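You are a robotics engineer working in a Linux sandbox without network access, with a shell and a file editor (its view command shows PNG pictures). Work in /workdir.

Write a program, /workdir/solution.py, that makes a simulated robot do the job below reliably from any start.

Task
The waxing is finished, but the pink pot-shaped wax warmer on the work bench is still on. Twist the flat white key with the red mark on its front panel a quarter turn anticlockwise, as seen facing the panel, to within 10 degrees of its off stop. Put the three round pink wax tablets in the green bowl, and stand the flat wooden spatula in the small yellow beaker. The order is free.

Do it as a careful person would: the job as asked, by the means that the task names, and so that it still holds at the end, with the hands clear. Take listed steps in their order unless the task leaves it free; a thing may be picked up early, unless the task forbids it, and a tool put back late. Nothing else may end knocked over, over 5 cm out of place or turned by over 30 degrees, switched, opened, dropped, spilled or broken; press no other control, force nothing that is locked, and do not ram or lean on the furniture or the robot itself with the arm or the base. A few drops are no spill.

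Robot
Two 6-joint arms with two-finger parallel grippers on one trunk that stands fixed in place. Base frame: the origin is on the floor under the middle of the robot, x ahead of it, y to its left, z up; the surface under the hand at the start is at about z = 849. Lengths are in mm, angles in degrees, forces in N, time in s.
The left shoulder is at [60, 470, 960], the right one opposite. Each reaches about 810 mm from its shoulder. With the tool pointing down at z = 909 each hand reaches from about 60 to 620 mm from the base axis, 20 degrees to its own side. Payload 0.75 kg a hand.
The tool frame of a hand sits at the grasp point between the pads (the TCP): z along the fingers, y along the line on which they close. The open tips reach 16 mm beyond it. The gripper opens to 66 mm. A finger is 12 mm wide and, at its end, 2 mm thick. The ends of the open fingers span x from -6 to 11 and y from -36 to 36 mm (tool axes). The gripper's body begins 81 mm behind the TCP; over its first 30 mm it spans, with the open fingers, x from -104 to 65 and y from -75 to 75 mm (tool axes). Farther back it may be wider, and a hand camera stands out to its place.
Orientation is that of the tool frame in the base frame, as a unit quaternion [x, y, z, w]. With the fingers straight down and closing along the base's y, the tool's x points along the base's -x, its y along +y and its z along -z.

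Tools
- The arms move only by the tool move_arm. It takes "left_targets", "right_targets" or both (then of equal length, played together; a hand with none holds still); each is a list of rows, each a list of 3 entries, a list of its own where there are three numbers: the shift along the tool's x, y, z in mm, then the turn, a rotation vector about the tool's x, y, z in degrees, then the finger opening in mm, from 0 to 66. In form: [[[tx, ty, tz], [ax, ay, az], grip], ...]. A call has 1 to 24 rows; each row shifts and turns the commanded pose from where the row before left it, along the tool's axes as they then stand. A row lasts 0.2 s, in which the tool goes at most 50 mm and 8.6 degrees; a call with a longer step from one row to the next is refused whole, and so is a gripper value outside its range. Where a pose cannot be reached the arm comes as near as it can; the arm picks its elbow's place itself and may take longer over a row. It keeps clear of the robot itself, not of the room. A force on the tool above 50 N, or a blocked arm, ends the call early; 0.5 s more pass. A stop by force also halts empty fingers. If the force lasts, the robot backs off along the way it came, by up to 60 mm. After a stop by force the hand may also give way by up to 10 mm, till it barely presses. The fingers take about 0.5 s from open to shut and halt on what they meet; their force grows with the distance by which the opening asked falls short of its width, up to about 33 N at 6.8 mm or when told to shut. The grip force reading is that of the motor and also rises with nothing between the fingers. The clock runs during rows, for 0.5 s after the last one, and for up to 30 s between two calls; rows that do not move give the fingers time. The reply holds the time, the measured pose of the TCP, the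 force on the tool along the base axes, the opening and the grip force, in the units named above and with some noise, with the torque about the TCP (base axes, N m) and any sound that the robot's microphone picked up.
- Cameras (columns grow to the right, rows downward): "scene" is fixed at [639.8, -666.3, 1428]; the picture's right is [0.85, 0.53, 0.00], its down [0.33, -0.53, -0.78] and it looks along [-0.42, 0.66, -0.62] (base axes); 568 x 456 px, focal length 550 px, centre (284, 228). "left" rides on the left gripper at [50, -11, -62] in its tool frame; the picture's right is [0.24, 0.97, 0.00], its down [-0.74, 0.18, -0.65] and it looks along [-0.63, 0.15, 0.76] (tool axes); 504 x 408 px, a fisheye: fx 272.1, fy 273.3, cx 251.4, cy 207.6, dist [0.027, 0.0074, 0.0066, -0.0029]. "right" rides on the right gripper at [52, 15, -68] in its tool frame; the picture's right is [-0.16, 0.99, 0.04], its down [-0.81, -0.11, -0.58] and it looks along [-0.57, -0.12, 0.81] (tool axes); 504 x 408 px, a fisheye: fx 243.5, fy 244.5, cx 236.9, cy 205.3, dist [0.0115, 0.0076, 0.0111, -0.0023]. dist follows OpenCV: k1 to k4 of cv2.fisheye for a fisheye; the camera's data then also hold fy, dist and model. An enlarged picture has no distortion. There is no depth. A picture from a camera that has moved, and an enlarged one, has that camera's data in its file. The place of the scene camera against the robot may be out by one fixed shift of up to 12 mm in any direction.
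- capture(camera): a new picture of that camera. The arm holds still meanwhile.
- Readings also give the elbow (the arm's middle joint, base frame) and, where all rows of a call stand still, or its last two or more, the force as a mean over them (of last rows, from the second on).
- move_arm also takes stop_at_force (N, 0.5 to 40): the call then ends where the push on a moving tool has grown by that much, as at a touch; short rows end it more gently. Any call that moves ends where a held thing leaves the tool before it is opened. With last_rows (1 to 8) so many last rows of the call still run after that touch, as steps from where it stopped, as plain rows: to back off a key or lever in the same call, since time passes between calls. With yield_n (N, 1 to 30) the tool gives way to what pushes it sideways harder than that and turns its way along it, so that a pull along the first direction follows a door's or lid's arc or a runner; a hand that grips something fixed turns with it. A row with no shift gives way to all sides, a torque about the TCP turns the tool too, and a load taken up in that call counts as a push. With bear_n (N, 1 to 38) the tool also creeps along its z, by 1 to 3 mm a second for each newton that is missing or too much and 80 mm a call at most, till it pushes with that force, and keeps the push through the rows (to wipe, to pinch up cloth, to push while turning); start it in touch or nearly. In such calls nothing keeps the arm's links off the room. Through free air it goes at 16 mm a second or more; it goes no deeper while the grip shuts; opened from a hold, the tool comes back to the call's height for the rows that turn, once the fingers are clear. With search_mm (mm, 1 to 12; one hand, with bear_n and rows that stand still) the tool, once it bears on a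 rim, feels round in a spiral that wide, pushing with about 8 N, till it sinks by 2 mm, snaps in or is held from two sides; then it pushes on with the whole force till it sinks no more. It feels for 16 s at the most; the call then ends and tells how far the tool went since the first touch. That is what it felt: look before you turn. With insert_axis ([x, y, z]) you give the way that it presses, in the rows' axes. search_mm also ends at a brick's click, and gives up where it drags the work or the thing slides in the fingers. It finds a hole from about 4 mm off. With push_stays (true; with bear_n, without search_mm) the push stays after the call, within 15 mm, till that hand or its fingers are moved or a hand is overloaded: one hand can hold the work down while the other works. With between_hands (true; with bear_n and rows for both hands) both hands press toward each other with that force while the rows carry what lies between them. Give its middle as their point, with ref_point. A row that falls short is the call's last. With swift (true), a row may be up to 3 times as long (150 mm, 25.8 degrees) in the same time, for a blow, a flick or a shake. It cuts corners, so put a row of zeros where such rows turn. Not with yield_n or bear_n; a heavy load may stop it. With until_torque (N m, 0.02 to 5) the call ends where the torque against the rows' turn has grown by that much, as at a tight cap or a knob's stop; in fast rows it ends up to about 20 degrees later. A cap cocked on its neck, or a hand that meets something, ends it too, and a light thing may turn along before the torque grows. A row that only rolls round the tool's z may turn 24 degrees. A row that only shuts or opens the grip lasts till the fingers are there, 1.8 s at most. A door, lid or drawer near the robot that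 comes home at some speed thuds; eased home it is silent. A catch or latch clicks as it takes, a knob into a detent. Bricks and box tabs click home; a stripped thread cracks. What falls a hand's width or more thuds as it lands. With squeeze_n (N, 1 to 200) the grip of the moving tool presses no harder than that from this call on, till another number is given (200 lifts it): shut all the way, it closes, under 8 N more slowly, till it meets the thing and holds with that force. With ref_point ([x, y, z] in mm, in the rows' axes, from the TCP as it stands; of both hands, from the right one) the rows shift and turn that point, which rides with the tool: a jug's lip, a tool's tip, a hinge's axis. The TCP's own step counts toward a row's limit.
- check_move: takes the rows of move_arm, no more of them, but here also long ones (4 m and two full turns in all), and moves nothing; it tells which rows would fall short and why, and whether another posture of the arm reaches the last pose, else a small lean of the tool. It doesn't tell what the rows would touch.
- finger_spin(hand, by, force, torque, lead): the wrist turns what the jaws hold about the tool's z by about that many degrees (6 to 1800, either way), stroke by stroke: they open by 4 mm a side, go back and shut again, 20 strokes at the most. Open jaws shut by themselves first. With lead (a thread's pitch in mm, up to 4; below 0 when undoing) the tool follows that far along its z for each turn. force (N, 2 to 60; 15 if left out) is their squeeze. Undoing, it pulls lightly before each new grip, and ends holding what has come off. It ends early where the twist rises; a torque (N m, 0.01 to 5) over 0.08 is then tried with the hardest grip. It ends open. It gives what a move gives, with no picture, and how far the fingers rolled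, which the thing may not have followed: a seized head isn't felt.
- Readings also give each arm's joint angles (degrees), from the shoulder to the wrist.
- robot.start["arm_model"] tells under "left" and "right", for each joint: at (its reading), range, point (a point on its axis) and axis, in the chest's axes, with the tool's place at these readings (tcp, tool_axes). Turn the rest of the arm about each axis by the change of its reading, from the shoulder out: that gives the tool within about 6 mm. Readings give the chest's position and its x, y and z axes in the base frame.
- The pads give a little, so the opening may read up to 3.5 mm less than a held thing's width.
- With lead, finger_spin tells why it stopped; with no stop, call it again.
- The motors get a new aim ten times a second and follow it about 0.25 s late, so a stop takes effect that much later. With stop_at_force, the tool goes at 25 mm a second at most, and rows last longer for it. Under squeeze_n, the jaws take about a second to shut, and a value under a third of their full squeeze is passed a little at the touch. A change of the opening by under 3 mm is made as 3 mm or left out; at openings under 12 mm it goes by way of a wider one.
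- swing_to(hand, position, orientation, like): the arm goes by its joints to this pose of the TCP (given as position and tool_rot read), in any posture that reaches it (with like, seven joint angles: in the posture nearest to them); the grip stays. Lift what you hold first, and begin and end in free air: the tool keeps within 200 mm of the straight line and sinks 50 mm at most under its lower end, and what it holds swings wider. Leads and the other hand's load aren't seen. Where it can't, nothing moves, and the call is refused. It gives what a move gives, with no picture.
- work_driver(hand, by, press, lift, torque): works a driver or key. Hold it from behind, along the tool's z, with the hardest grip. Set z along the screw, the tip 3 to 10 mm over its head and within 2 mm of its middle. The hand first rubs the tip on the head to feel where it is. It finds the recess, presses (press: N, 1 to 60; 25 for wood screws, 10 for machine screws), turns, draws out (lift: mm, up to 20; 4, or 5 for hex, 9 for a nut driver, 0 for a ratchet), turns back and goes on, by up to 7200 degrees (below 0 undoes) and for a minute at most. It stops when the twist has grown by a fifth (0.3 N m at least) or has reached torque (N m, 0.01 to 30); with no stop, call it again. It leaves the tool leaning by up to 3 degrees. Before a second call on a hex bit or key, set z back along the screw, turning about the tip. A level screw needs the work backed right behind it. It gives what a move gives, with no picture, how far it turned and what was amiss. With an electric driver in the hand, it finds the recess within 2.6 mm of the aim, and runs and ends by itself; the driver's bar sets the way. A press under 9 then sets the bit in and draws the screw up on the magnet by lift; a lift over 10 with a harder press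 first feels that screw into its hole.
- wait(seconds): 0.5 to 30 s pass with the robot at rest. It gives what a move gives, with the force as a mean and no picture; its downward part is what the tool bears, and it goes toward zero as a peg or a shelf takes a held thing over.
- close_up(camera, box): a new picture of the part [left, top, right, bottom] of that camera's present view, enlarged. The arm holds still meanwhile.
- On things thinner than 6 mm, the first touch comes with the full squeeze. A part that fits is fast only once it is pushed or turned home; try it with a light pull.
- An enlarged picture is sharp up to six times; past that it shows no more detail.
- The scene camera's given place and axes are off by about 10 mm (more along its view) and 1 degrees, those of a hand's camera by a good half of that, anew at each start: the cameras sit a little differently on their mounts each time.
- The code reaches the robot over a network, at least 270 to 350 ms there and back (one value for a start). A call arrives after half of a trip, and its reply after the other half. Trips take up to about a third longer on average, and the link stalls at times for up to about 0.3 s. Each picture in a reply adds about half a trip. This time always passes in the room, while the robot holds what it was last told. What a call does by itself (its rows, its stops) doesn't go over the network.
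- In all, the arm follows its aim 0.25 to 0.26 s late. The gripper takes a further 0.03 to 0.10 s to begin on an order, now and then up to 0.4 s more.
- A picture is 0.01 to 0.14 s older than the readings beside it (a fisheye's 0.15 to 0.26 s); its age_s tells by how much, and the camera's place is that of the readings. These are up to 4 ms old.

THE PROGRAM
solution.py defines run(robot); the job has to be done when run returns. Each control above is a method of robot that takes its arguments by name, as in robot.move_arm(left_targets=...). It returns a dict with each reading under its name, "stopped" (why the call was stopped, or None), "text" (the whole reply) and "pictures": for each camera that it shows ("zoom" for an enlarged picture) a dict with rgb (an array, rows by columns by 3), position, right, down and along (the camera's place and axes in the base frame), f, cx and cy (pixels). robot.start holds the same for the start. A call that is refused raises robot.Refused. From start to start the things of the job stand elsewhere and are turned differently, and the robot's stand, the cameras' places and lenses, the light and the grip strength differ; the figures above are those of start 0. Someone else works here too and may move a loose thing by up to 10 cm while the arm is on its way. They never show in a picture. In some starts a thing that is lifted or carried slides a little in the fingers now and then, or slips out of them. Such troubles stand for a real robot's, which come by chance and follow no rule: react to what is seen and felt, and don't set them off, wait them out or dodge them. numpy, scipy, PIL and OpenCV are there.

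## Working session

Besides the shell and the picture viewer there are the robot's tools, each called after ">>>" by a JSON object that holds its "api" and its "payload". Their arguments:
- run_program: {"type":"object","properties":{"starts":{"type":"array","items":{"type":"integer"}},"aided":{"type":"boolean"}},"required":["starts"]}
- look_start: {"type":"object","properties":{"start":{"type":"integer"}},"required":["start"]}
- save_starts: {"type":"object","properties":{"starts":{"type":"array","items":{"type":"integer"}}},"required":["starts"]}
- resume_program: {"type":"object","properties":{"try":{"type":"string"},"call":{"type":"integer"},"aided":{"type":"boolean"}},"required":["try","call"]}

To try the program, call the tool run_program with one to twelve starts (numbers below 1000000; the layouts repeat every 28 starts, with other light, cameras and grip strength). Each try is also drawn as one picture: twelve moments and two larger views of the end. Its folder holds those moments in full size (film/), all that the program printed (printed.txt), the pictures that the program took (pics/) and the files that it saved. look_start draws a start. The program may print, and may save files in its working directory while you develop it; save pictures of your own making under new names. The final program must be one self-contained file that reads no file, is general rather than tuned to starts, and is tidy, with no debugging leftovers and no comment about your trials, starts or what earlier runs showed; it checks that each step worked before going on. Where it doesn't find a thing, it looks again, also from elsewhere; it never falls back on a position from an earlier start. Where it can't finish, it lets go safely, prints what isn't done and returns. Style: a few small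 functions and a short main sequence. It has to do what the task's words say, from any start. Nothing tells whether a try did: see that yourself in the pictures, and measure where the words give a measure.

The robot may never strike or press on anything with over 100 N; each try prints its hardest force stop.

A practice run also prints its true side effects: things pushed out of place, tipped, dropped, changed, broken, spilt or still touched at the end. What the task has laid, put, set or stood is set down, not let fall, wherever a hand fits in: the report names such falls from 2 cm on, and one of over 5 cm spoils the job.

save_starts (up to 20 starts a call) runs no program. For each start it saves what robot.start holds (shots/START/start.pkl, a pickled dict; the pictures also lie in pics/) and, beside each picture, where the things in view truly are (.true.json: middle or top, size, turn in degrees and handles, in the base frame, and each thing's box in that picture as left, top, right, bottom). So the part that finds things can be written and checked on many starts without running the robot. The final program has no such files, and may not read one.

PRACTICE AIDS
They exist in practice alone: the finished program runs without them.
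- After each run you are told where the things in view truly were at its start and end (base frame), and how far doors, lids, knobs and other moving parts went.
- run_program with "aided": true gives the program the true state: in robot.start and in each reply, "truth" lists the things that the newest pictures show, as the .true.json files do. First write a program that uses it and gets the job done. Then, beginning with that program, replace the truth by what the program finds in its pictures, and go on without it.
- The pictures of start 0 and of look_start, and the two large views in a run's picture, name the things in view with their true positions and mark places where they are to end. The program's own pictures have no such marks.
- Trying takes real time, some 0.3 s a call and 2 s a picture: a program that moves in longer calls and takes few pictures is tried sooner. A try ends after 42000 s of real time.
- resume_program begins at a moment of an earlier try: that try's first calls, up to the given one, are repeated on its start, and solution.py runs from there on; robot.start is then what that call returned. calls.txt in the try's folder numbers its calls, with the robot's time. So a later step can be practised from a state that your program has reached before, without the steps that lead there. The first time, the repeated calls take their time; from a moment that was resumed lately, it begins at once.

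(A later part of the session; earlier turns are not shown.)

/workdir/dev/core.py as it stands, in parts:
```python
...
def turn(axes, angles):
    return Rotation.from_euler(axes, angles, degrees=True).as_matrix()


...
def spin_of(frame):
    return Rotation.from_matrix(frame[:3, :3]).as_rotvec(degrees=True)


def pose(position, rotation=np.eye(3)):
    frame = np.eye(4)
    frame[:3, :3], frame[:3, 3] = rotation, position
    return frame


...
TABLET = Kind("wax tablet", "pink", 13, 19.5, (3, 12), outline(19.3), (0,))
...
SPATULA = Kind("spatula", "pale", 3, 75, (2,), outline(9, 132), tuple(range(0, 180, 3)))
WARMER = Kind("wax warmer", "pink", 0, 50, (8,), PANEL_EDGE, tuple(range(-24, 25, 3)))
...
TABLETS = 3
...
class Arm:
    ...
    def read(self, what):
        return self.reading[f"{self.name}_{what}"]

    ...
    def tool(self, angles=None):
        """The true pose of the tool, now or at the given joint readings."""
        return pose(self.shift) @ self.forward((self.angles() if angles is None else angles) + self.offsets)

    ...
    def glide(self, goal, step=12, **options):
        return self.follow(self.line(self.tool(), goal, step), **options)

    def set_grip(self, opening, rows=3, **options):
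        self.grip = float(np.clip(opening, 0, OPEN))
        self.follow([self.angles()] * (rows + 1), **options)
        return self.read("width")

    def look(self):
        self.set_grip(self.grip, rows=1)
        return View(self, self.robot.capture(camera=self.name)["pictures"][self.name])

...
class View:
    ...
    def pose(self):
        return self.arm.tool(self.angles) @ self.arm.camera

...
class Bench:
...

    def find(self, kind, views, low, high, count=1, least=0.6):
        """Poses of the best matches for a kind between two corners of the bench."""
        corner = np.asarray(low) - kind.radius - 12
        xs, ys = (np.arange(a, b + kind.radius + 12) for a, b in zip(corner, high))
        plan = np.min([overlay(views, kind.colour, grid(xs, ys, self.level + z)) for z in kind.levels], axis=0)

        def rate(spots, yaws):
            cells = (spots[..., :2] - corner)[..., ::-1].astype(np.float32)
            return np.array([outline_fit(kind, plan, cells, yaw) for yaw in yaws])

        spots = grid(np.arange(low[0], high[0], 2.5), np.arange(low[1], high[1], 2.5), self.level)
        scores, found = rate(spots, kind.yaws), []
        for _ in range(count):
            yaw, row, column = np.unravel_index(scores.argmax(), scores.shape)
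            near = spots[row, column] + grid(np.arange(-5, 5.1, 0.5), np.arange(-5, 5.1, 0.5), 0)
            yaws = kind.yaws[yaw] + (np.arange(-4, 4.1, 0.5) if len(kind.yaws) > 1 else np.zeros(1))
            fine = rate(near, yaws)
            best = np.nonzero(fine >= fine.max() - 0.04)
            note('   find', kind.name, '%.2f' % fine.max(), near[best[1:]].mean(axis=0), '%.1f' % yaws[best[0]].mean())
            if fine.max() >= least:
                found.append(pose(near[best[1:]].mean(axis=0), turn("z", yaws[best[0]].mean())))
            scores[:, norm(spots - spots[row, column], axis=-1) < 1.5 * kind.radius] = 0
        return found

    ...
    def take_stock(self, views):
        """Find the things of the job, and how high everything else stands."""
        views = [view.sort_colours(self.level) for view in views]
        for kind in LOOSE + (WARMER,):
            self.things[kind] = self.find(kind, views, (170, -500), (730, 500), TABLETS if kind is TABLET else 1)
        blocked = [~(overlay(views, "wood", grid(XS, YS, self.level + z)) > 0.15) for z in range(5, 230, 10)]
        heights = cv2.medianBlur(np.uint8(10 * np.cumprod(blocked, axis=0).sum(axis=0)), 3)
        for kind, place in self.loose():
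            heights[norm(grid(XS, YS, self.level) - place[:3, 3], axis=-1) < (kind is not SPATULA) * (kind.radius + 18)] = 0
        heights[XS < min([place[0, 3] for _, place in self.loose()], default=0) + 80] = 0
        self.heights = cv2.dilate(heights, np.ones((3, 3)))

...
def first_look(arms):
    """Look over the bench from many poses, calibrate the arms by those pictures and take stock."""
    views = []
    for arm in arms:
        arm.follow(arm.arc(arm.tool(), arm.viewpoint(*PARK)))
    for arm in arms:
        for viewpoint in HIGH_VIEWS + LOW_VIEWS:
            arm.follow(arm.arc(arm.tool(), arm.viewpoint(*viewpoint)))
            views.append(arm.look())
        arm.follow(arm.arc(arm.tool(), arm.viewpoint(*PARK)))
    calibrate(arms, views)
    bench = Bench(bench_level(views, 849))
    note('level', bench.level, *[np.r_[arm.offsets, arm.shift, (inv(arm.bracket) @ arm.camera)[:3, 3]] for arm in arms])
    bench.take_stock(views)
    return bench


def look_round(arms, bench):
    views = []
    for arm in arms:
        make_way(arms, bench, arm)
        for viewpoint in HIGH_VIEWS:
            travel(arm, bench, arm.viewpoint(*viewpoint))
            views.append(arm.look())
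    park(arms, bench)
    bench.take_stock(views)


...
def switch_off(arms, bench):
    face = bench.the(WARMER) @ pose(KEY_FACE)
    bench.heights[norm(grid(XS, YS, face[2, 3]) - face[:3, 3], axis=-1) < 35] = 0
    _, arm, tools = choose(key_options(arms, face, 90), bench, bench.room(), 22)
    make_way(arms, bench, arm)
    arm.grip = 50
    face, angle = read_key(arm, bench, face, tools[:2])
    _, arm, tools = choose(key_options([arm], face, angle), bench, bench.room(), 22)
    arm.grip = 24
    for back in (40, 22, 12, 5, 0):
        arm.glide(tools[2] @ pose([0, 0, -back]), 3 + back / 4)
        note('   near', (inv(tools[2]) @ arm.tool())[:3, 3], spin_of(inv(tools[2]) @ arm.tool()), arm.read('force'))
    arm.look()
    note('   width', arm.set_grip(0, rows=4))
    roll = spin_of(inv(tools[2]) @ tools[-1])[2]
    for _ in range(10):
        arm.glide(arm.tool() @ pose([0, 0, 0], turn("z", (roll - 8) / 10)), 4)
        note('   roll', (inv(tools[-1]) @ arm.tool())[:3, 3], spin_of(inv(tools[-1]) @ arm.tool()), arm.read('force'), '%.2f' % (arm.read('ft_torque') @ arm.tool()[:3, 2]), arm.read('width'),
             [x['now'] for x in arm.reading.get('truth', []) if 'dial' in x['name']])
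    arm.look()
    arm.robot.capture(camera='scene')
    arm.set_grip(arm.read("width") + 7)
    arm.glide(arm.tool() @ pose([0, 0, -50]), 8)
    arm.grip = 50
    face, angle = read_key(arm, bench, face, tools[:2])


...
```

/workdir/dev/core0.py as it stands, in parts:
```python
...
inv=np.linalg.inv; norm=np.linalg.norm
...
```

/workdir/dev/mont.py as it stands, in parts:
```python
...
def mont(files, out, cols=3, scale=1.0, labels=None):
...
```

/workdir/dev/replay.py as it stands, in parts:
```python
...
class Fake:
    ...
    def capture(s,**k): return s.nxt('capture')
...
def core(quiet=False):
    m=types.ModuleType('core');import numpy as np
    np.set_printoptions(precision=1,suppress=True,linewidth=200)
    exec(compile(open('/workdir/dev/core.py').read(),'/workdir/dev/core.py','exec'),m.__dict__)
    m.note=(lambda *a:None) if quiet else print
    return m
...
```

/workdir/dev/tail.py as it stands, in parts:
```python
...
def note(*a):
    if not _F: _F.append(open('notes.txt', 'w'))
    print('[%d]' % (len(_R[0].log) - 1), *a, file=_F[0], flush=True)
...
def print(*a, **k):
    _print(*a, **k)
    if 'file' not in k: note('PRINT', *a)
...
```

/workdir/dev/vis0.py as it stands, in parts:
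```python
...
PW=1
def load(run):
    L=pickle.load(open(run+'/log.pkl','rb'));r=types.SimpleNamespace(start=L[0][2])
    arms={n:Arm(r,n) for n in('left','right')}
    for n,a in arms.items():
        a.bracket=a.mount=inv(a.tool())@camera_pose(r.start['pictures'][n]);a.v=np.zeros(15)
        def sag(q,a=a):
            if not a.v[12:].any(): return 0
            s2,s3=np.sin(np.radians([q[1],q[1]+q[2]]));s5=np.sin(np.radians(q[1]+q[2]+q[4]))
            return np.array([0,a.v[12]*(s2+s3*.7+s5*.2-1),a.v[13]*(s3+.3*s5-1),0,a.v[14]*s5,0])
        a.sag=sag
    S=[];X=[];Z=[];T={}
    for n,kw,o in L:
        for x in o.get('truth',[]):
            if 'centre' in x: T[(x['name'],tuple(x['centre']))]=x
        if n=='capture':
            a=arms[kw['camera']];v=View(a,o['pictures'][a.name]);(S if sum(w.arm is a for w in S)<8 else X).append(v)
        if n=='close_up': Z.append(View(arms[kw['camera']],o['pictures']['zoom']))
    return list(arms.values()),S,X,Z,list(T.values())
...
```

```bash
cd /workdir && cat dev/tail.py dev/build.sh dev/replay.py dev/t1.py dev/mont.py
```

```text
# ---- development wrapper
import pickle, time as _time
np.set_printoptions(precision=1, suppress=True, linewidth=200)
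_R = [None]
_F = []
def note(*a):
    if not _F: _F.append(open('notes.txt', 'w'))
    print('[%d]' % (len(_R[0].log) - 1), *a, file=_F[0], flush=True)
class Logged:
    def __init__(s, robot): s.r = robot; s.start = robot.start; s.Refused = robot.Refused; s.log = [('start', {}, robot.start)]
    def __getattr__(s, n):
        def f(**kw):
            o = getattr(s.r, n)(**kw); s.log.append((n, kw, o))
            x = {a: b for a, b in o.items() if not a.startswith(('left_', 'right_', 'chest', 'text', 'truth', 'time', 'pict', 'taken')) and 'allow' not in a and b}
            if x and n != 'close_up': note('  !!', n, x)
            return o
        return f
_print = print
def print(*a, **k):
    _print(*a, **k)
    if 'file' not in k: note('PRINT', *a)
_main = globals().get('main') or run
def run(robot):
    r = _R[0] = Logged(robot)
    try: _main(r)
    finally:
        note('cpu %.0f' % _time.process_time())
        if not hasattr(robot, 'is_replay_'): pickle.dump(r.log, open('log.pkl', 'wb'))
cd /workdir; cat dev/core.py dev/tail.py > solution.py; python3 -c "import solution"
"""replay a logged run through the present core: python3 dev/replay.py RUN"""
import sys,pickle,types
class End(BaseException): pass
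class Fake:
    is_replay_=True
    class Refused(Exception): pass
    def __init__(s,run): s.L=pickle.load(open(run+'/log.pkl','rb'));s.start=s.L[0][2];s.i=0
    def nxt(s,n):
        s.i+=1
        if s.i>=len(s.L) or s.L[s.i][0]!=n: raise End(f'diverged at {s.i}: {n}')
        return s.L[s.i][2]
    def move_arm(s,**k): return s.nxt('move_arm')
    def capture(s,**k): return s.nxt('capture')
    def close_up(s,**k): return s.nxt('close_up')
def core(quiet=False):
    m=types.ModuleType('core');import numpy as np
    np.set_printoptions(precision=1,suppress=True,linewidth=200)
    exec(compile(open('/workdir/dev/core.py').read(),'/workdir/dev/core.py','exec'),m.__dict__)
    m.note=(lambda *a:None) if quiet else print
    return m
def views(m,run):
    """arms and all hand views (with .call) of a logged run, calibrated on the first 8 of each arm"""
    f=Fake(run);arms={n:m.Arm(f,n) for n in('left','right')};V=[]
    for i,(n,kw,o) in enumerate(f.L):
        if n=='move_arm':
            for a in arms.values(): a.reading=o
        elif n in('capture','close_up') and kw['camera']!='scene':
            v=m.View(arms[kw['camera']],list(o['pictures'].values())[0]);v.call=i;v.reading=v.arm.reading;V.append(v)
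    arms=list(arms.values());S=[v for a in arms for v in [w for w in V if w.arm is a][:8]]
    m.calibrate(arms,S)
    return arms,S,V,f.L
if __name__=='__main__':
    m=core();f=Fake(sys.argv[1]);m.note=lambda *a:print('[%d]'%f.i,*a)
    try: (getattr(m,'main',None) or m.run)(f)
    except End as e: print(e)
import sys,time;sys.path.insert(0,'dev')
from replay import *
from mont import *
m=core();ims=[]
for run in sys.argv[1:]:
    t=time.time();arms,S,V,L=views(m,run);print(run,time.time()-t)
    b=m.Bench(m.bench_level(S,849));print(b.level,time.time()-t);m.TABLETS=4;b.take_stock(S);print(time.time()-t)
    for v in (S[0],S[9]):
        im=v.rgb[...,::-1].copy();h=v.hidden();im[h]=im[h]*.7+[0,0,70];ims.append(im)
    ims.append(cv2.resize(cv2.applyColorMap(b.heights,cv2.COLORMAP_TURBO),None,fx=2.2,fy=2.2,interpolation=0))
mont(ims,'view/a.png',3,.9)
import sys, cv2, numpy as np
def mont(files, out, cols=3, scale=1.0, labels=None):
    ims=[]
    for i,f in enumerate(files):
        im=cv2.imread(f) if isinstance(f,str) else f
        im=cv2.resize(im,None,fx=scale,fy=scale,interpolation=cv2.INTER_CUBIC if scale>1 else cv2.INTER_AREA)
        lab=labels[i] if labels else (f[-32:] if isinstance(f,str) else str(i))
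        cv2.putText(im,lab,(4,14),0,0.45,(0,0,0),3);cv2.putText(im,lab,(4,14),0,0.45,(0,255,255),1)
        ims.append(im)
    h=max(i.shape[0] for i in ims);w=max(i.shape[1] for i in ims)
    rows=(len(ims)+cols-1)//cols
    M=np.zeros((rows*h,cols*w,3),np.uint8)
    for k,im in enumerate(ims):
        M[k//cols*h:k//cols*h+im.shape[0],k%cols*w:k%cols*w+im.shape[1]]=im
    cv2.imwrite(out,M)
if __name__=='__main__':
    mont(sys.argv[4:],sys.argv[1],int(sys.argv[2]),float(sys.argv[3]))
```

View /workdir/start0/pics/000_scene.png

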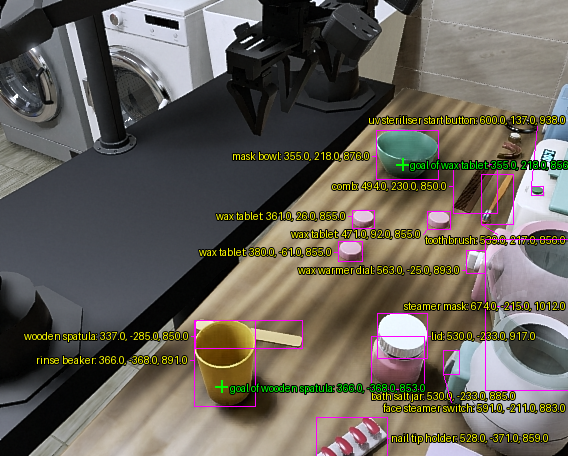

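```bash
cd /workdir && python3 - <<'E'
import re
s=open('dev/core.py').read()
s=s.replace("""self.find(kind, views, (170, -500), (730, 500), TABLETS if kind is TABLET else 1)""","""self.find(kind, views, (170, -500), (730, 500), TABLETS if kind is TABLET else 1,
                                          {WARMER: 0.3, SPATULA: 0.7}.get(kind, 0.42))""")
s=s.replace("def find(self, kind, views, low, high, count=1, least=0.6)","def find(self, kind, views, low, high, count=1, least=0.45)")
open('dev/core.py','w').write(s)
E
bash dev/build.sh
```

```text
(no output)
```

>>> {"api": "run_program", "payload": {"starts": [0], "aided": true}}

```text
start 0: the program ran to its end; ended at 397 s after 237 calls; force stops 0; side effects: none; picture: runs/006_start0/film.png
truly, at the start (base frame, mm): wax warmer dial middle [563.0, -25.0, 893.0], turned to 90.0 degrees (shut 0.0, open 180.0); wax tablet middle [471.0, 92.0, 855.0], turned -49.0 degrees; mask bowl middle [355.0, 218.0, 876.0], turned -62.0 degrees; wax tablet middle [361.0, 26.0, 855.0], turned 124.0 degrees; wax tablet middle [380.0, -61.0, 855.0], turned -135.0 degrees; wooden spatula middle [337.0, -285.0, 850.0], turned -160.0 degrees; rinse beaker top [366.0, -368.0, 853.0], turned 180.0 degrees; lid middle [530.0, -233.0, 917.0], turned -125.0 degrees; rinse beaker middle [366.0, -368.0, 891.0], turned 180.0 degrees; bath salt jar middle [530.0, -233.0, 885.0], turned -125.0 degrees; comb middle [494.0, 230.0, 850.0], turned -90.0 degrees; uv steriliser start button middle [600.0, 137.0, 938.0], slid to -0.0 (shut 0.0, open 2.0); face steamer switch middle [591.0, -211.0, 883.0], turned to -12.0 degrees (shut -12.0, open 12.0); toothbrush middle [539.0, 217.0, 856.0], turned -90.0 degrees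; steamer mask middle [674.0, -215.0, 1012.0], turned -87.0 degrees; nail tip holder middle [528.0, -371.0, 859.0], turned -112.0 degrees
truly, at the end (base frame, mm): wax warmer dial middle [555.0, -27.0, 893.0], turned to 0.0 degrees (shut 0.0, open 180.0); wax tablet middle [338.0, 231.0, 868.0], turned -19.0 degrees; mask bowl middle [355.0, 219.0, 876.0], turned -62.0 degrees; wax tablet middle [356.0, 218.0, 859.0], turned 139.0 degrees; wax tablet middle [373.0, 205.0, 869.0], turned -114.0 degrees; wooden spatula middle [384.0, -371.0, 917.0], turned 171.0 degrees; rinse beaker middle [367.0, -368.0, 891.0], turned 180.0 degrees; scaled tap aerator middle [510.0, 449.0, 855.0], turned -87.0 degrees; ultrasonic cleaner start button middle [562.0, 416.0, 907.0], slid to -0.0 (shut 0.0, open 2.0); silver bracelet middle [507.0, 518.0, 854.0], turned -87.0 degrees; mouth guard middle [518.0, 389.0, 855.0], turned -87.0 degrees; nail tip holder middle [528.0, -371.0, 859.0], turned -112.0 degrees; lid middle [530.0, -233.0, 917.0], turned -125.0 degrees; comb middle [494.0, 230.0, 850.0], turned -90.0 degrees; ultrasonic cleaner lid middle [643.0, 464.0, 965.0], turned to -0.0 degrees (shut 0.0, open 105.0); bath salt jar middle [530.0, -233.0, 885.0], turned -125.0 degrees
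truly, parts that move: wax warmer dial turns from 0 (shut) to 180 (open) degrees: 90 at the start, 0 to 90.2 on the way, 0 at the end; uv steriliser start button slides from 0 (shut) to 2 (open) mm: -0 at the start, -0 to -0 on the way, -0 at the end; face steamer switch turns from -12 (shut) to 12 (open) degrees: -12 at the start, -12 to -12 on the way, -12 at the end; ultrasonic cleaner start button slides from 0 (shut) to 2 (open) mm: -0 at the start, -0 to -0 on the way, -0 at the end; ultrasonic cleaner lid turns from 0 (shut) to 105 (open) degrees: -0 at the start, -0 to -0 on the way, -0 at the end; uv steriliser lid turns from 0 (shut) to 105 (open) degrees: -0 at the start, -0 to -0 on the way, -0 at the end; nail lamp start button slides from 0 (shut) to 2 (open) mm: -0 at the start, -0 to -0 on the way, -0 at the end
```

```bash
cd /workdir && cat runs/006_start0/notes.txt; ls runs/006_start0 runs/006_start0/pics | head -80
```

```text
[52] level 849.5769382383731 [-1.1  0.3 -0.3  2.4 -1.1  0.2 -0.5 -0.2 -0.3  9.9  6.1  2.4] [-0.8 -0.1  0.1  1.7  0.7 -2.7  0.5  0.2  0.3  1.8 -5.  -5.8]
[52]    find wax tablet 0.74 [360.4  24.4 849.6] 0.0
[52]    find wax tablet 0.75 [378.1 -61.4 849.6] 0.0
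[52]    find wax tablet 0.70 [470.   91.  849.6] 0.0
[52]    find bowl 0.68 [357.4 218.1 849.6] 0.0
[52]    find beaker 0.66 [ 365.  -366.8  849.6] 0.0
[52]    find spatula 1.00 [ 335.5 -284.1  849.6] 19.4
[52]    find wax warmer 0.59 [568.  -30.5 849.6] 1.8
[52] stow_tablet
[52]    choose (0, 'left', 'slack 24 gap 47', array([-54.9,  54. ,  49.5,  -2.4,  77.6,  -0.2]), array([   0.,   -0., -100.]))
[55]    find wax tablet 0.99 [360.9  27.8 849.6] 0.0
[55]    choose (0, 'left', 'slack 25 gap 49', array([-54.6,  53.4,  50.7,  -2.4,  77.1,  -0.2]), array([   0.,   -0., -100.]))
[57]    lower [35] [ 0.2 -1.5 39.8] [-0.2 -0.4  0.3] [1.7, -3.8, 6.3]
[59]    find wax tablet 0.99 [361.3  27.3 849.6] 0.0
[63]    lower [20, 10, 4, 0] [ 0.2 -0.  -1.6] [-0.1 -0.3 -0.2] [5.0, -4.7, 6.0]
[64]    width 36.6 32.7
[65]    width 36.6
[65]    choose (0, 'left', 'slack 35 gap 79', array([-39.1,  26.1,  95.1,  -2.4,  59.9,  -0.2]), array([   0.,   -0., -100.]))
[68]    find bowl 0.91 [357.5 219.3 849.6] 0.0
[71]    lower [65, 35, 18] [-0.3  0.1 17.8] [0.1 0.  0. ] [1.9, -0.8, 5.5]
[73]    lower [8, 0] [ 0.2 -0.9  0.6] [-0.2  0.   0.1] [0.3, -1.8, 6.0]
[79] stow_tablet
[79]    choose (16, 'left', 'slack 15 gap 50', array([-57.9,  60.6,  38.6,  -2.4,  66. ,  -0.2]), array([ 14.2, -23.7, -96.1]))
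[82]    find wax tablet 0.98 [379.  -58.2 849.6] 0.0
[82]    choose (16, 'left', 'slack 16 gap 50', array([-57.7,  59.9,  39.9,  -2.4,  65.4,  -0.2]), array([ 14.3, -23.6, -96.1]))
[84]    lower [35] [-1.3 -2.5 38.4] [ 0.2 -0.4 -0.1] [2.6, -5.2, 6.3]
[86]    find wax tablet 0.94 [378.8 -58.3 849.6] 0.0
[90]    lower [20, 10, 4, 0] [1.1 0.7 1.1] [-0.3  0.2 -0.2] [-1.8, 4.7, 4.4]
[91]    width 34.4 33.3
[92]    width 34.4
[92]    choose (0, 'left', 'slack 28 gap 73', array([-38.9,  19.4, 103.7,  -2.4,  42. ,  -0.1]), array([ 21.1, -17.8, -96.1]))
[95]    find bowl 0.91 [356.8 219.2 849.6] 0.0
[98]    lower [65, 35, 18] [-0.2 -0.4 17.6] [-0.1  0.   0.1] [2.1, -1.1, 6.4]
[100]    lower [8, 0] [-0.1 -0.6 -0.5] [-0.   0.1 -0. ] [0.8, -2.0, 6.7]
[106] stow_tablet
[106]    choose (2, 'left', 'slack 15 gap 20', array([-41.7,  59.5,  39.2,  -2.4,  82.5,  14.7]), array([   0.,   -0., -100.]))
[109]    find wax tablet 0.99 [471.5  93.5 849.6] 0.0
[109]    choose (4, 'left', 'slack 16 gap 24', array([-41.4,  59.3,  39.6,  -2.4,  82.2,  29.7]), array([   0.,   -0., -100.]))
[111]    lower [35] [ 0.6 -0.1 39.3] [ 0.  -0.2  0.1] [3.9, -2.1, 5.6]
[113]    find wax tablet 0.98 [472.5  93.8 849.6] 0.0
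[117]    lower [20, 10, 4, 0] [-0.2 -1.  -0.1] [-0.2  0.1 -0.1] [3.2, -4.1, 5.6]
[118]    width 35.6 33.4
[119]    width 35.6
[119]    choose (0, 'left', 'slack 35 gap 92', array([-39. ,  21.2,  99.4,  -2.4,  60.5,  -0.2]), array([   0.,   -0., -100.]))
[122]    find bowl 0.89 [357.7 218.9 849.6] 0.0
[125]    lower [65, 35, 18] [ 0.2 -0.4 18.2] [-0.1 -0.3  0. ] [1.1, 0.3, 5.9]
[127]    lower [8, 0] [ 0.1 -0.7 -0.3] [-0.1  0.1 -0.3] [2.1, -0.9, 6.8]
[133] switch_off
[133]    choose (82, 'right', 'slack 0 gap 14', array([ 51.7,  52.5,  63.6, -66.9,  32.3,   4.2]), array([ 79.6,  19.5, -57.4]))
[137]    mark 1.28 17.7
[140]    mark 1.40 18.4
[140]    key [551.  -26.  900.4] miss 0.1 angle 90.0 from guess [ 4.9  5.2 -0.1]
[140]    choose (66, 'right', 'slack 5 gap 6', array([ 53.9,  56.3,  59.7, -75.1,  39.3,  11.3]), array([ 85.8,  11.7, -50. ]))
[141]    near [-16.1  -0.4 -52.4] [-1.3 -1.   1. ] [-8.7, -15.1, 2.5]
[142]    near [ -0.6   2.5 -22.8] [-0.  -0.2  0. ] [-10.0, -14.1, 2.5]
[143]    near [ -0.3  -0.4 -11.1] [ 0.1 -0.2 -0.1] [-9.9, -14.6, 3.2]
[144]    near [-1.  -0.9 -5.9] [ 0.2 -0.1  0.1] [-11.9, -14.5, 2.3]
[145]    near [ 1.3 -0.1  0.9] [ 0.2 -0.1  0.1] [-12.5, -13.7, 3.2]
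[148]    width 9.0
[149]    roll [2.3 0.  2.9] [ 0.2  0.4 78.9] [-8.5, -11.3, 4.4] 0.27 9.0 [82.7]
[150]    roll [ 2.9 -0.6  3.3] [-0.   0.5 69. ] [-4.5, -8.8, 2.6] 0.19 8.7 [74.4]
[151]    roll [ 3.  -0.8  3.7] [-0.   0.5 59.4] [-6.8, -9.5, 3.2] 0.18 8.7 [66.4]
[152]    roll [ 4.  -1.   4.4] [-0.   0.5 50.8] [-6.1, -10.4, 3.8] 0.29 9.3 [58.8]
[153]    roll [ 4.8 -0.8  4.3] [ 0.1  0.7 40.7] [-7.7, -11.2, 4.1] 0.27 10.2 [50.0]
[154]    roll [ 5.1 -1.1  4.5] [ 0.1  0.7 32. ] [-2.6, -5.4, 3.7] 0.47 10.8 [42.2]
[155]    roll [ 4.9 -1.3  4.5] [-0.1  0.7 21.9] [-4.0, -5.9, 3.7] 0.24 11.8 [32.8]
[156]    roll [ 4.7 -1.9  4.7] [-0.1  0.7 11.8] [-6.8, -10.0, 4.7] 0.31 12.1 [22.6]
[157]    roll [ 4.4 -2.3  4.7] [0.2 0.6 2.7] [-3.0, -6.5, 3.2] 0.24 12.4 [12.8]
[158]   !! move_arm {'heard': 'click'}
[158]    roll [ 4.2 -2.7  4.4] [ 0.3  0.5 -7.4] [-4.2, -8.0, 3.7] 0.24 12.4 [1.2]
[167]    mark 1.25 20.8
[170]    mark 1.20 27.8
[170]    key [540.7 -23.4 892.4] miss 0.0 angle -2.4 from guess [-10.   -4.4  -0.8]
[170] stand_spatula
[170]    choose (0, 'right', 'slack 29 gap 15', array([31.4, 34.5, 85.9,  0.8, 70.7, 12.9]), array([-19.6,  -6.9, -97.8]))
[174]    find spatula 1.00 [ 335.4 -284.5  849.6] 19.4
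[174]    choose (0, 'right', 'slack 29 gap 15', array([31.3, 34.4, 86. ,  0.7, 70.7, 12.8]), array([-19.6,  -6.9, -97.8]))
[176]    lower [35] [ 3.6  1.8 38.8] [-0.2 -0.8  0.1] [0.5, 1.8, 4.9]
[178]    find spatula 1.00 [ 334.7 -284.6  849.6] 19.4
[182]    lower [20, 10, 4, 0] [ 0.1  0.1 -0.3] [ 0.  -0.1 -0. ] [1.9, 0.6, 5.2]
[183]    touch [-0.   0.  -0.8] [1.6, -0.3, 8.9]
[184]    touch [-0.3  0.1 -0.7] [3.4, 0.5, 14.8]
[185]    touch [-0.3  0.1 -0.8] [0.3, 0.0, 17.5]
[186]    width 16.7 33.0
[187]    width 16.7
[189]    choose (20, 'right', 'slack 22 gap 103', array([ 41.1,  -7. , 133. , -85.7,  42.8, 115.8]), array([ 85.8, -17.1, -48.5]))
[193]    find beaker 0.46 [ 360.9 -366.5  849.6] 0.0
[197]    lower [0, -12, -45] [  0.1  -0.1 -44.5] [-0.  -0.1  0.3] [-0.7, -0.6, 6.3]
[201]    lower [25, 10, 3, 0] [0.  0.4 0.2] [-0.4  0.2 -0.2] [-0.3, 3.1, 3.2]
[237]    find wax tablet 0.50 [373.8 208.4 849.6] 0.0
[237]    find wax tablet 0.46 [ 542.6 -341.4  849.6] 0.0
[237]    find wax tablet 0.36 [344.4 230.2 849.6] 0.0
[237]    find bowl 0.77 [357.9 218.2 849.6] 0.0
[237]    find beaker 0.64 [ 365.5 -367.   849.6] 0.0
[237]    find spatula 0.87 [546.9 307.4 849.6] 88.4
[237]    find wax warmer 0.58 [ 599.8 -370.7  849.6] 5.6
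[237] cpu 31
runs/006_start0:
calls.txt
film
film.png
notes.txt
pics
printed.txt
solution.py

runs/006_start0/pics:
000_left.json
000_left.png
000_right.json
000_right.png
000_scene.json
000_scene.png
006_left.json
006_left.png
010_left.json
010_left.png
014_left.json
014_left.png
017_left.json
017_left.png
021_left.json
021_left.png
025_left.json
025_left.png
029_left.json
029_left.png
033_left.json
033_left.png
038_right.json
038_right.png
041_right.json
041_right.png
045_right.json
045_right.png
049_right.json
049_right.png
052_right.json
052_right.png
056_right.json
056_right.png
060_right.json
060_right.png
064_right.json
064_right.png
069_left.json
069_left.png
074_left.json
074_left.png
084_left.json
084_left.png
098_left.json
098_left.png
101_left.json
101_left.png
106_left.json
106_left.png
116_left.json
116_left.png
129_left.json
129_left.png
132_left.json
132_left.png
137_left.json
137_left.png
147_left.json
147_left.png
159_left.json
159_left.png
164_zoom.json
164_zoom.png
168_zoom.json
168_zoom.png
175_right.json
175_right.png
190_right.json
190_right.png
```

View /workdir/runs/006_start0/film.png

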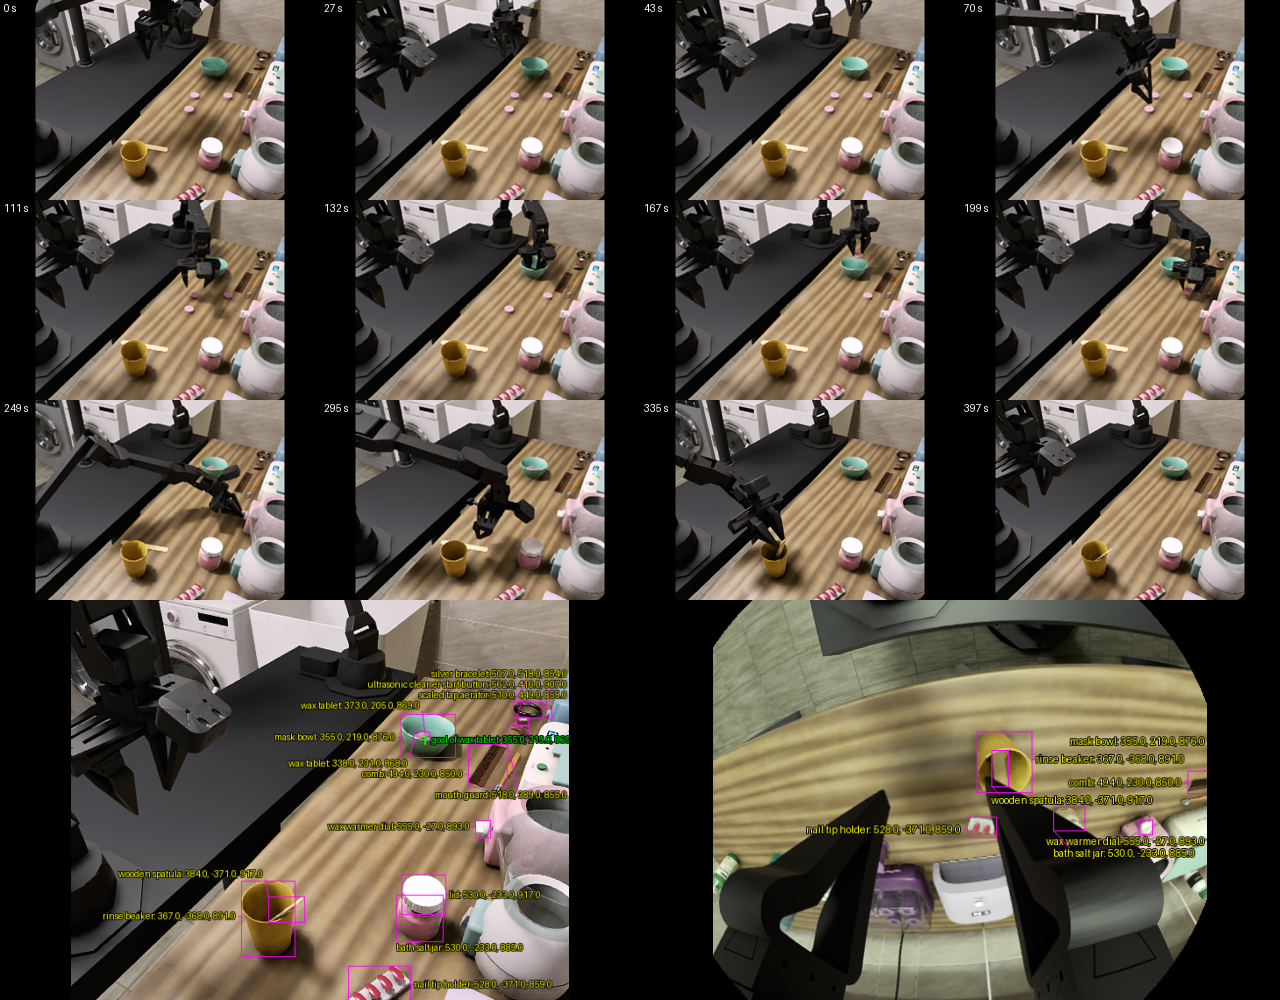

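```bash
cd /workdir && ls runs/006_start0/pics/*.png | tail -32 | xargs -n1 basename | tr '\n' ' '; sed -n 186,206p runs/006_start0/calls.txt | cut -c1-200; P=runs/006_start0/pics; python3 dev/mont.py view/a.png 3 0.85 $(ls $P/1[6-9]*.png $P/20[0-4]*.png)
```

```text
084_left.png 098_left.png 101_left.png 106_left.png 116_left.png 129_left.png 132_left.png 137_left.png 147_left.png 159_left.png 164_zoom.png 168_zoom.png 175_right.png 190_right.png 191_scene.png 198_zoom.png 201_zoom.png 205_right.png 210_right.png 222_right.png 226_right.png 237_right.png 238_scene.png 244_right.png 249_left.png 252_left.png 255_left.png 258_left.png 263_right.png 266_right.png 269_right.png 272_right.png 186 309.4 s move_arm
187 311.0 s move_arm
188 312.0 s move_arm
189 312.4 s capture
190 318.5 s move_arm
191 319.8 s move_arm
192 320.8 s move_arm
193 321.1 s capture
194 323.7 s move_arm
195 325.4 s move_arm
196 326.4 s move_arm
197 327.5 s move_arm
198 328.9 s move_arm
199 330.4 s move_arm
200 331.7 s move_arm
201 332.9 s move_arm
202 334.0 s move_arm
203 334.5 s capture
204 335.0 s capture
205 337.3 s move_arm
206 338.8 s move_arm
```

View /workdir/view/a.png

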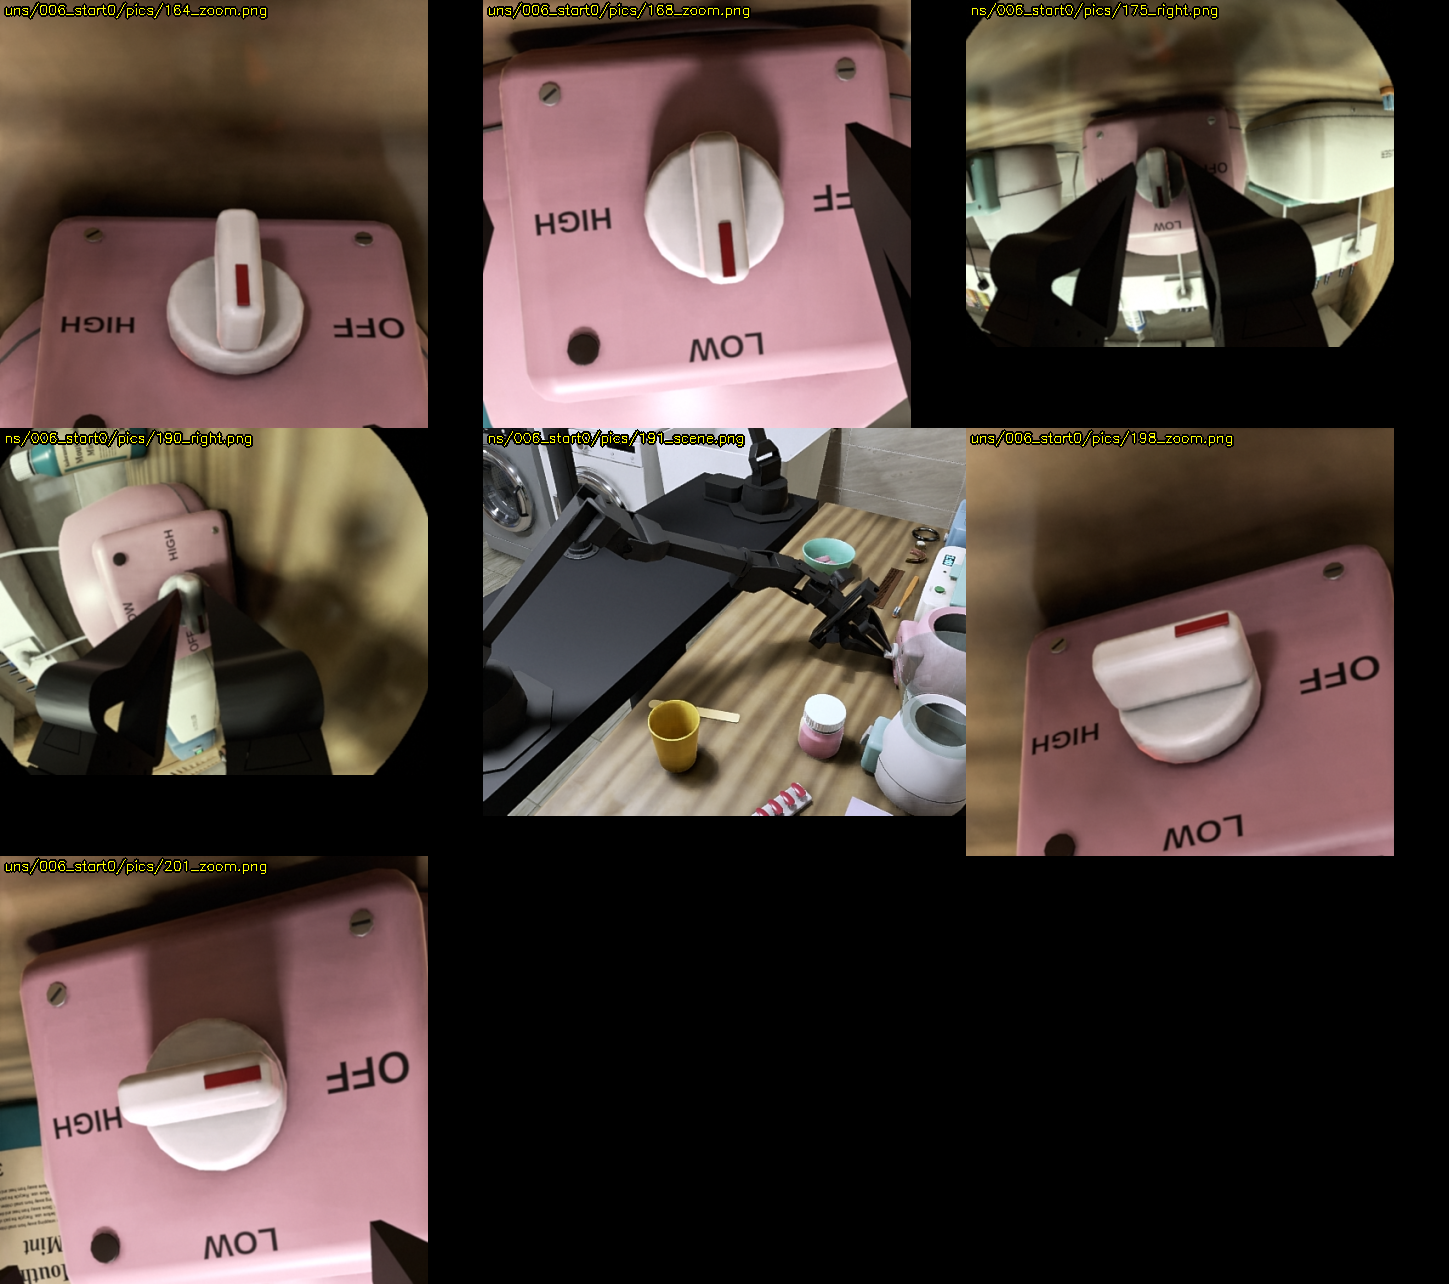

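```bash
cd /workdir && python3 - <<'E'
import cv2,sys
sys.path.insert(0,'dev')
from mont import mont
P='runs/006_start0/pics/'
ims=[cv2.imread(P+f)[190:330,430:568] for f in('000_scene.png','191_scene.png','238_scene.png')]
mont(ims,'view/a.png',3,3.3)
E
cat runs/006_start0/pics/190_right.json | head -c 900
```

```text
{"position": [491.1, -84.1, 924.8], "right": [-0.4554, 0.0379, -0.8895], "down": [-0.599, 0.7262, 0.3376], "along": [0.6587, 0.6865, -0.308], "f": 243.5, "cx": 236.9, "cy": 205.3, "fy": 244.5, "dist": [0.0115, 0.0076, 0.0111, -0.0023], "model": "fisheye", "age_s": 0.189}
```

View /workdir/view/a.png

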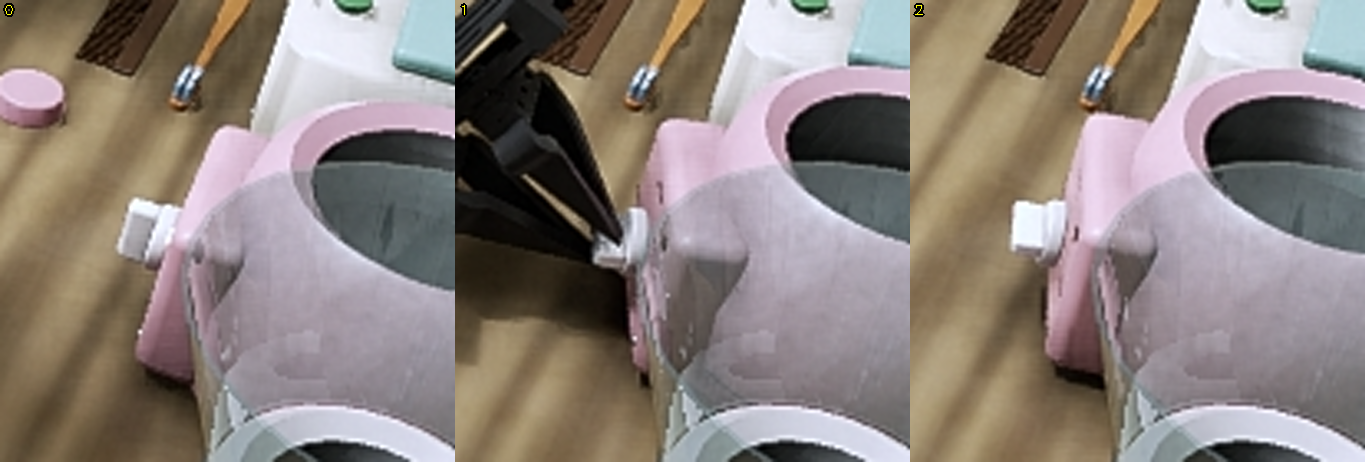

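```bash
cd /workdir && python3 - <<'E'
s=open('dev/core.py').read()
a=s.index("    arm.look()\n    note('   width', arm.set_grip(0, rows=4))")
b=s.index("    arm.set_grip(arm.read(\"width\") + 7)")
s=s[:a]+'''    note('   width', arm.set_grip(0, rows=4, squeeze_n=8), arm.read('gripper_force'))
    roll = spin_of(inv(tools[2]) @ tools[-1])[2]
    for part in (roll / 3, roll / 3, roll / 3, -7, -7):
        arm.glide(arm.tool() @ pose([0, 0, 0], turn("z", part)), 4)
        note('   roll', (inv(tools[-1]) @ arm.tool())[:3, 3], spin_of(inv(tools[-1]) @ arm.tool()), arm.read('force'), '%.2f' % (arm.read('ft_torque') @ arm.tool()[:3, 2]), arm.read('width'),
             [(x['now'], x['middle']) for x in arm.reading.get('truth', []) if 'dial' in x['name']])
    arm.robot.capture(camera='scene')
'''+s[b:]
s=s.replace("arm.set_grip(arm.read(\"width\") + 7)","arm.set_grip(arm.read(\"width\") + 8, squeeze_n=200)")
s=s.replace("    look_round(arms, bench)\n","")
open('dev/core.py','w').write(s)
t=open('dev/tail.py').read()
t=t.replace("pickle.dump(r.log, open('log.pkl', 'wb'))","pickle.dump([(n, kw, dict(o, text='', pictures={c: {k: v for k, v in p.items() if k != 'rgb'} for c, p in o.get('pictures', {}).items()})) for n, kw, o in r.log], open('log.pkl', 'wb'))")
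open('dev/tail.py','w').write(t)
r=open('dev/replay.py').read()
r=r.replace("s.L=pickle.load(open(run+'/log.pkl','rb'));","s.L=load(run);")
r=r.replace("class Fake:",'''def load(run):
    import glob,cv2,os
    L=pickle.load(open(run+'/log.pkl','rb'));F=sorted(glob.glob(run+'/pics/*.png'),key=lambda f:int(os.path.basename(f).split('_')[0]))
    for n,kw,o in L:
        for c,p in o.get('pictures',{}).items():
            if 'rgb' not in p:
                f=next(f for f in F if f.endswith(c+'.png'));F.remove(f);p['rgb']=cv2.imread(f)[...,::-1].copy();p['file']=f
    return L
class Fake:''')
open('dev/replay.py','w').write(r)
E
bash dev/build.sh; python3 -c "
import pickle
L=pickle.load(open('/workdir/runs/004_start1/log.pkl','rb'))
print([x for x in L[0][2]['truth'] if 'dial' in x['name'] or 'spat' in x['name']])"
```

```text
[{'name': 'wax warmer dial', 'centre': [620.0, 58.0, 891.0], 'handles': [[614.0, 58.0, 891.0]], 'moves': 'turns', 'axis': [1.0, 0.1, 0.0], 'pivot': [629.0, 59.0, 891.0], 'now': 90.0, 'shut_open': [0.0, 180.0]}, {'name': 'wooden spatula', 'centre': [385.0, -9.0, 848.0], 'size': [150.0, 18.0, 3.0], 'yaw': -105.0, 'tilt': 0, 'foot_top_z': [847.0, 850.0]}]
```

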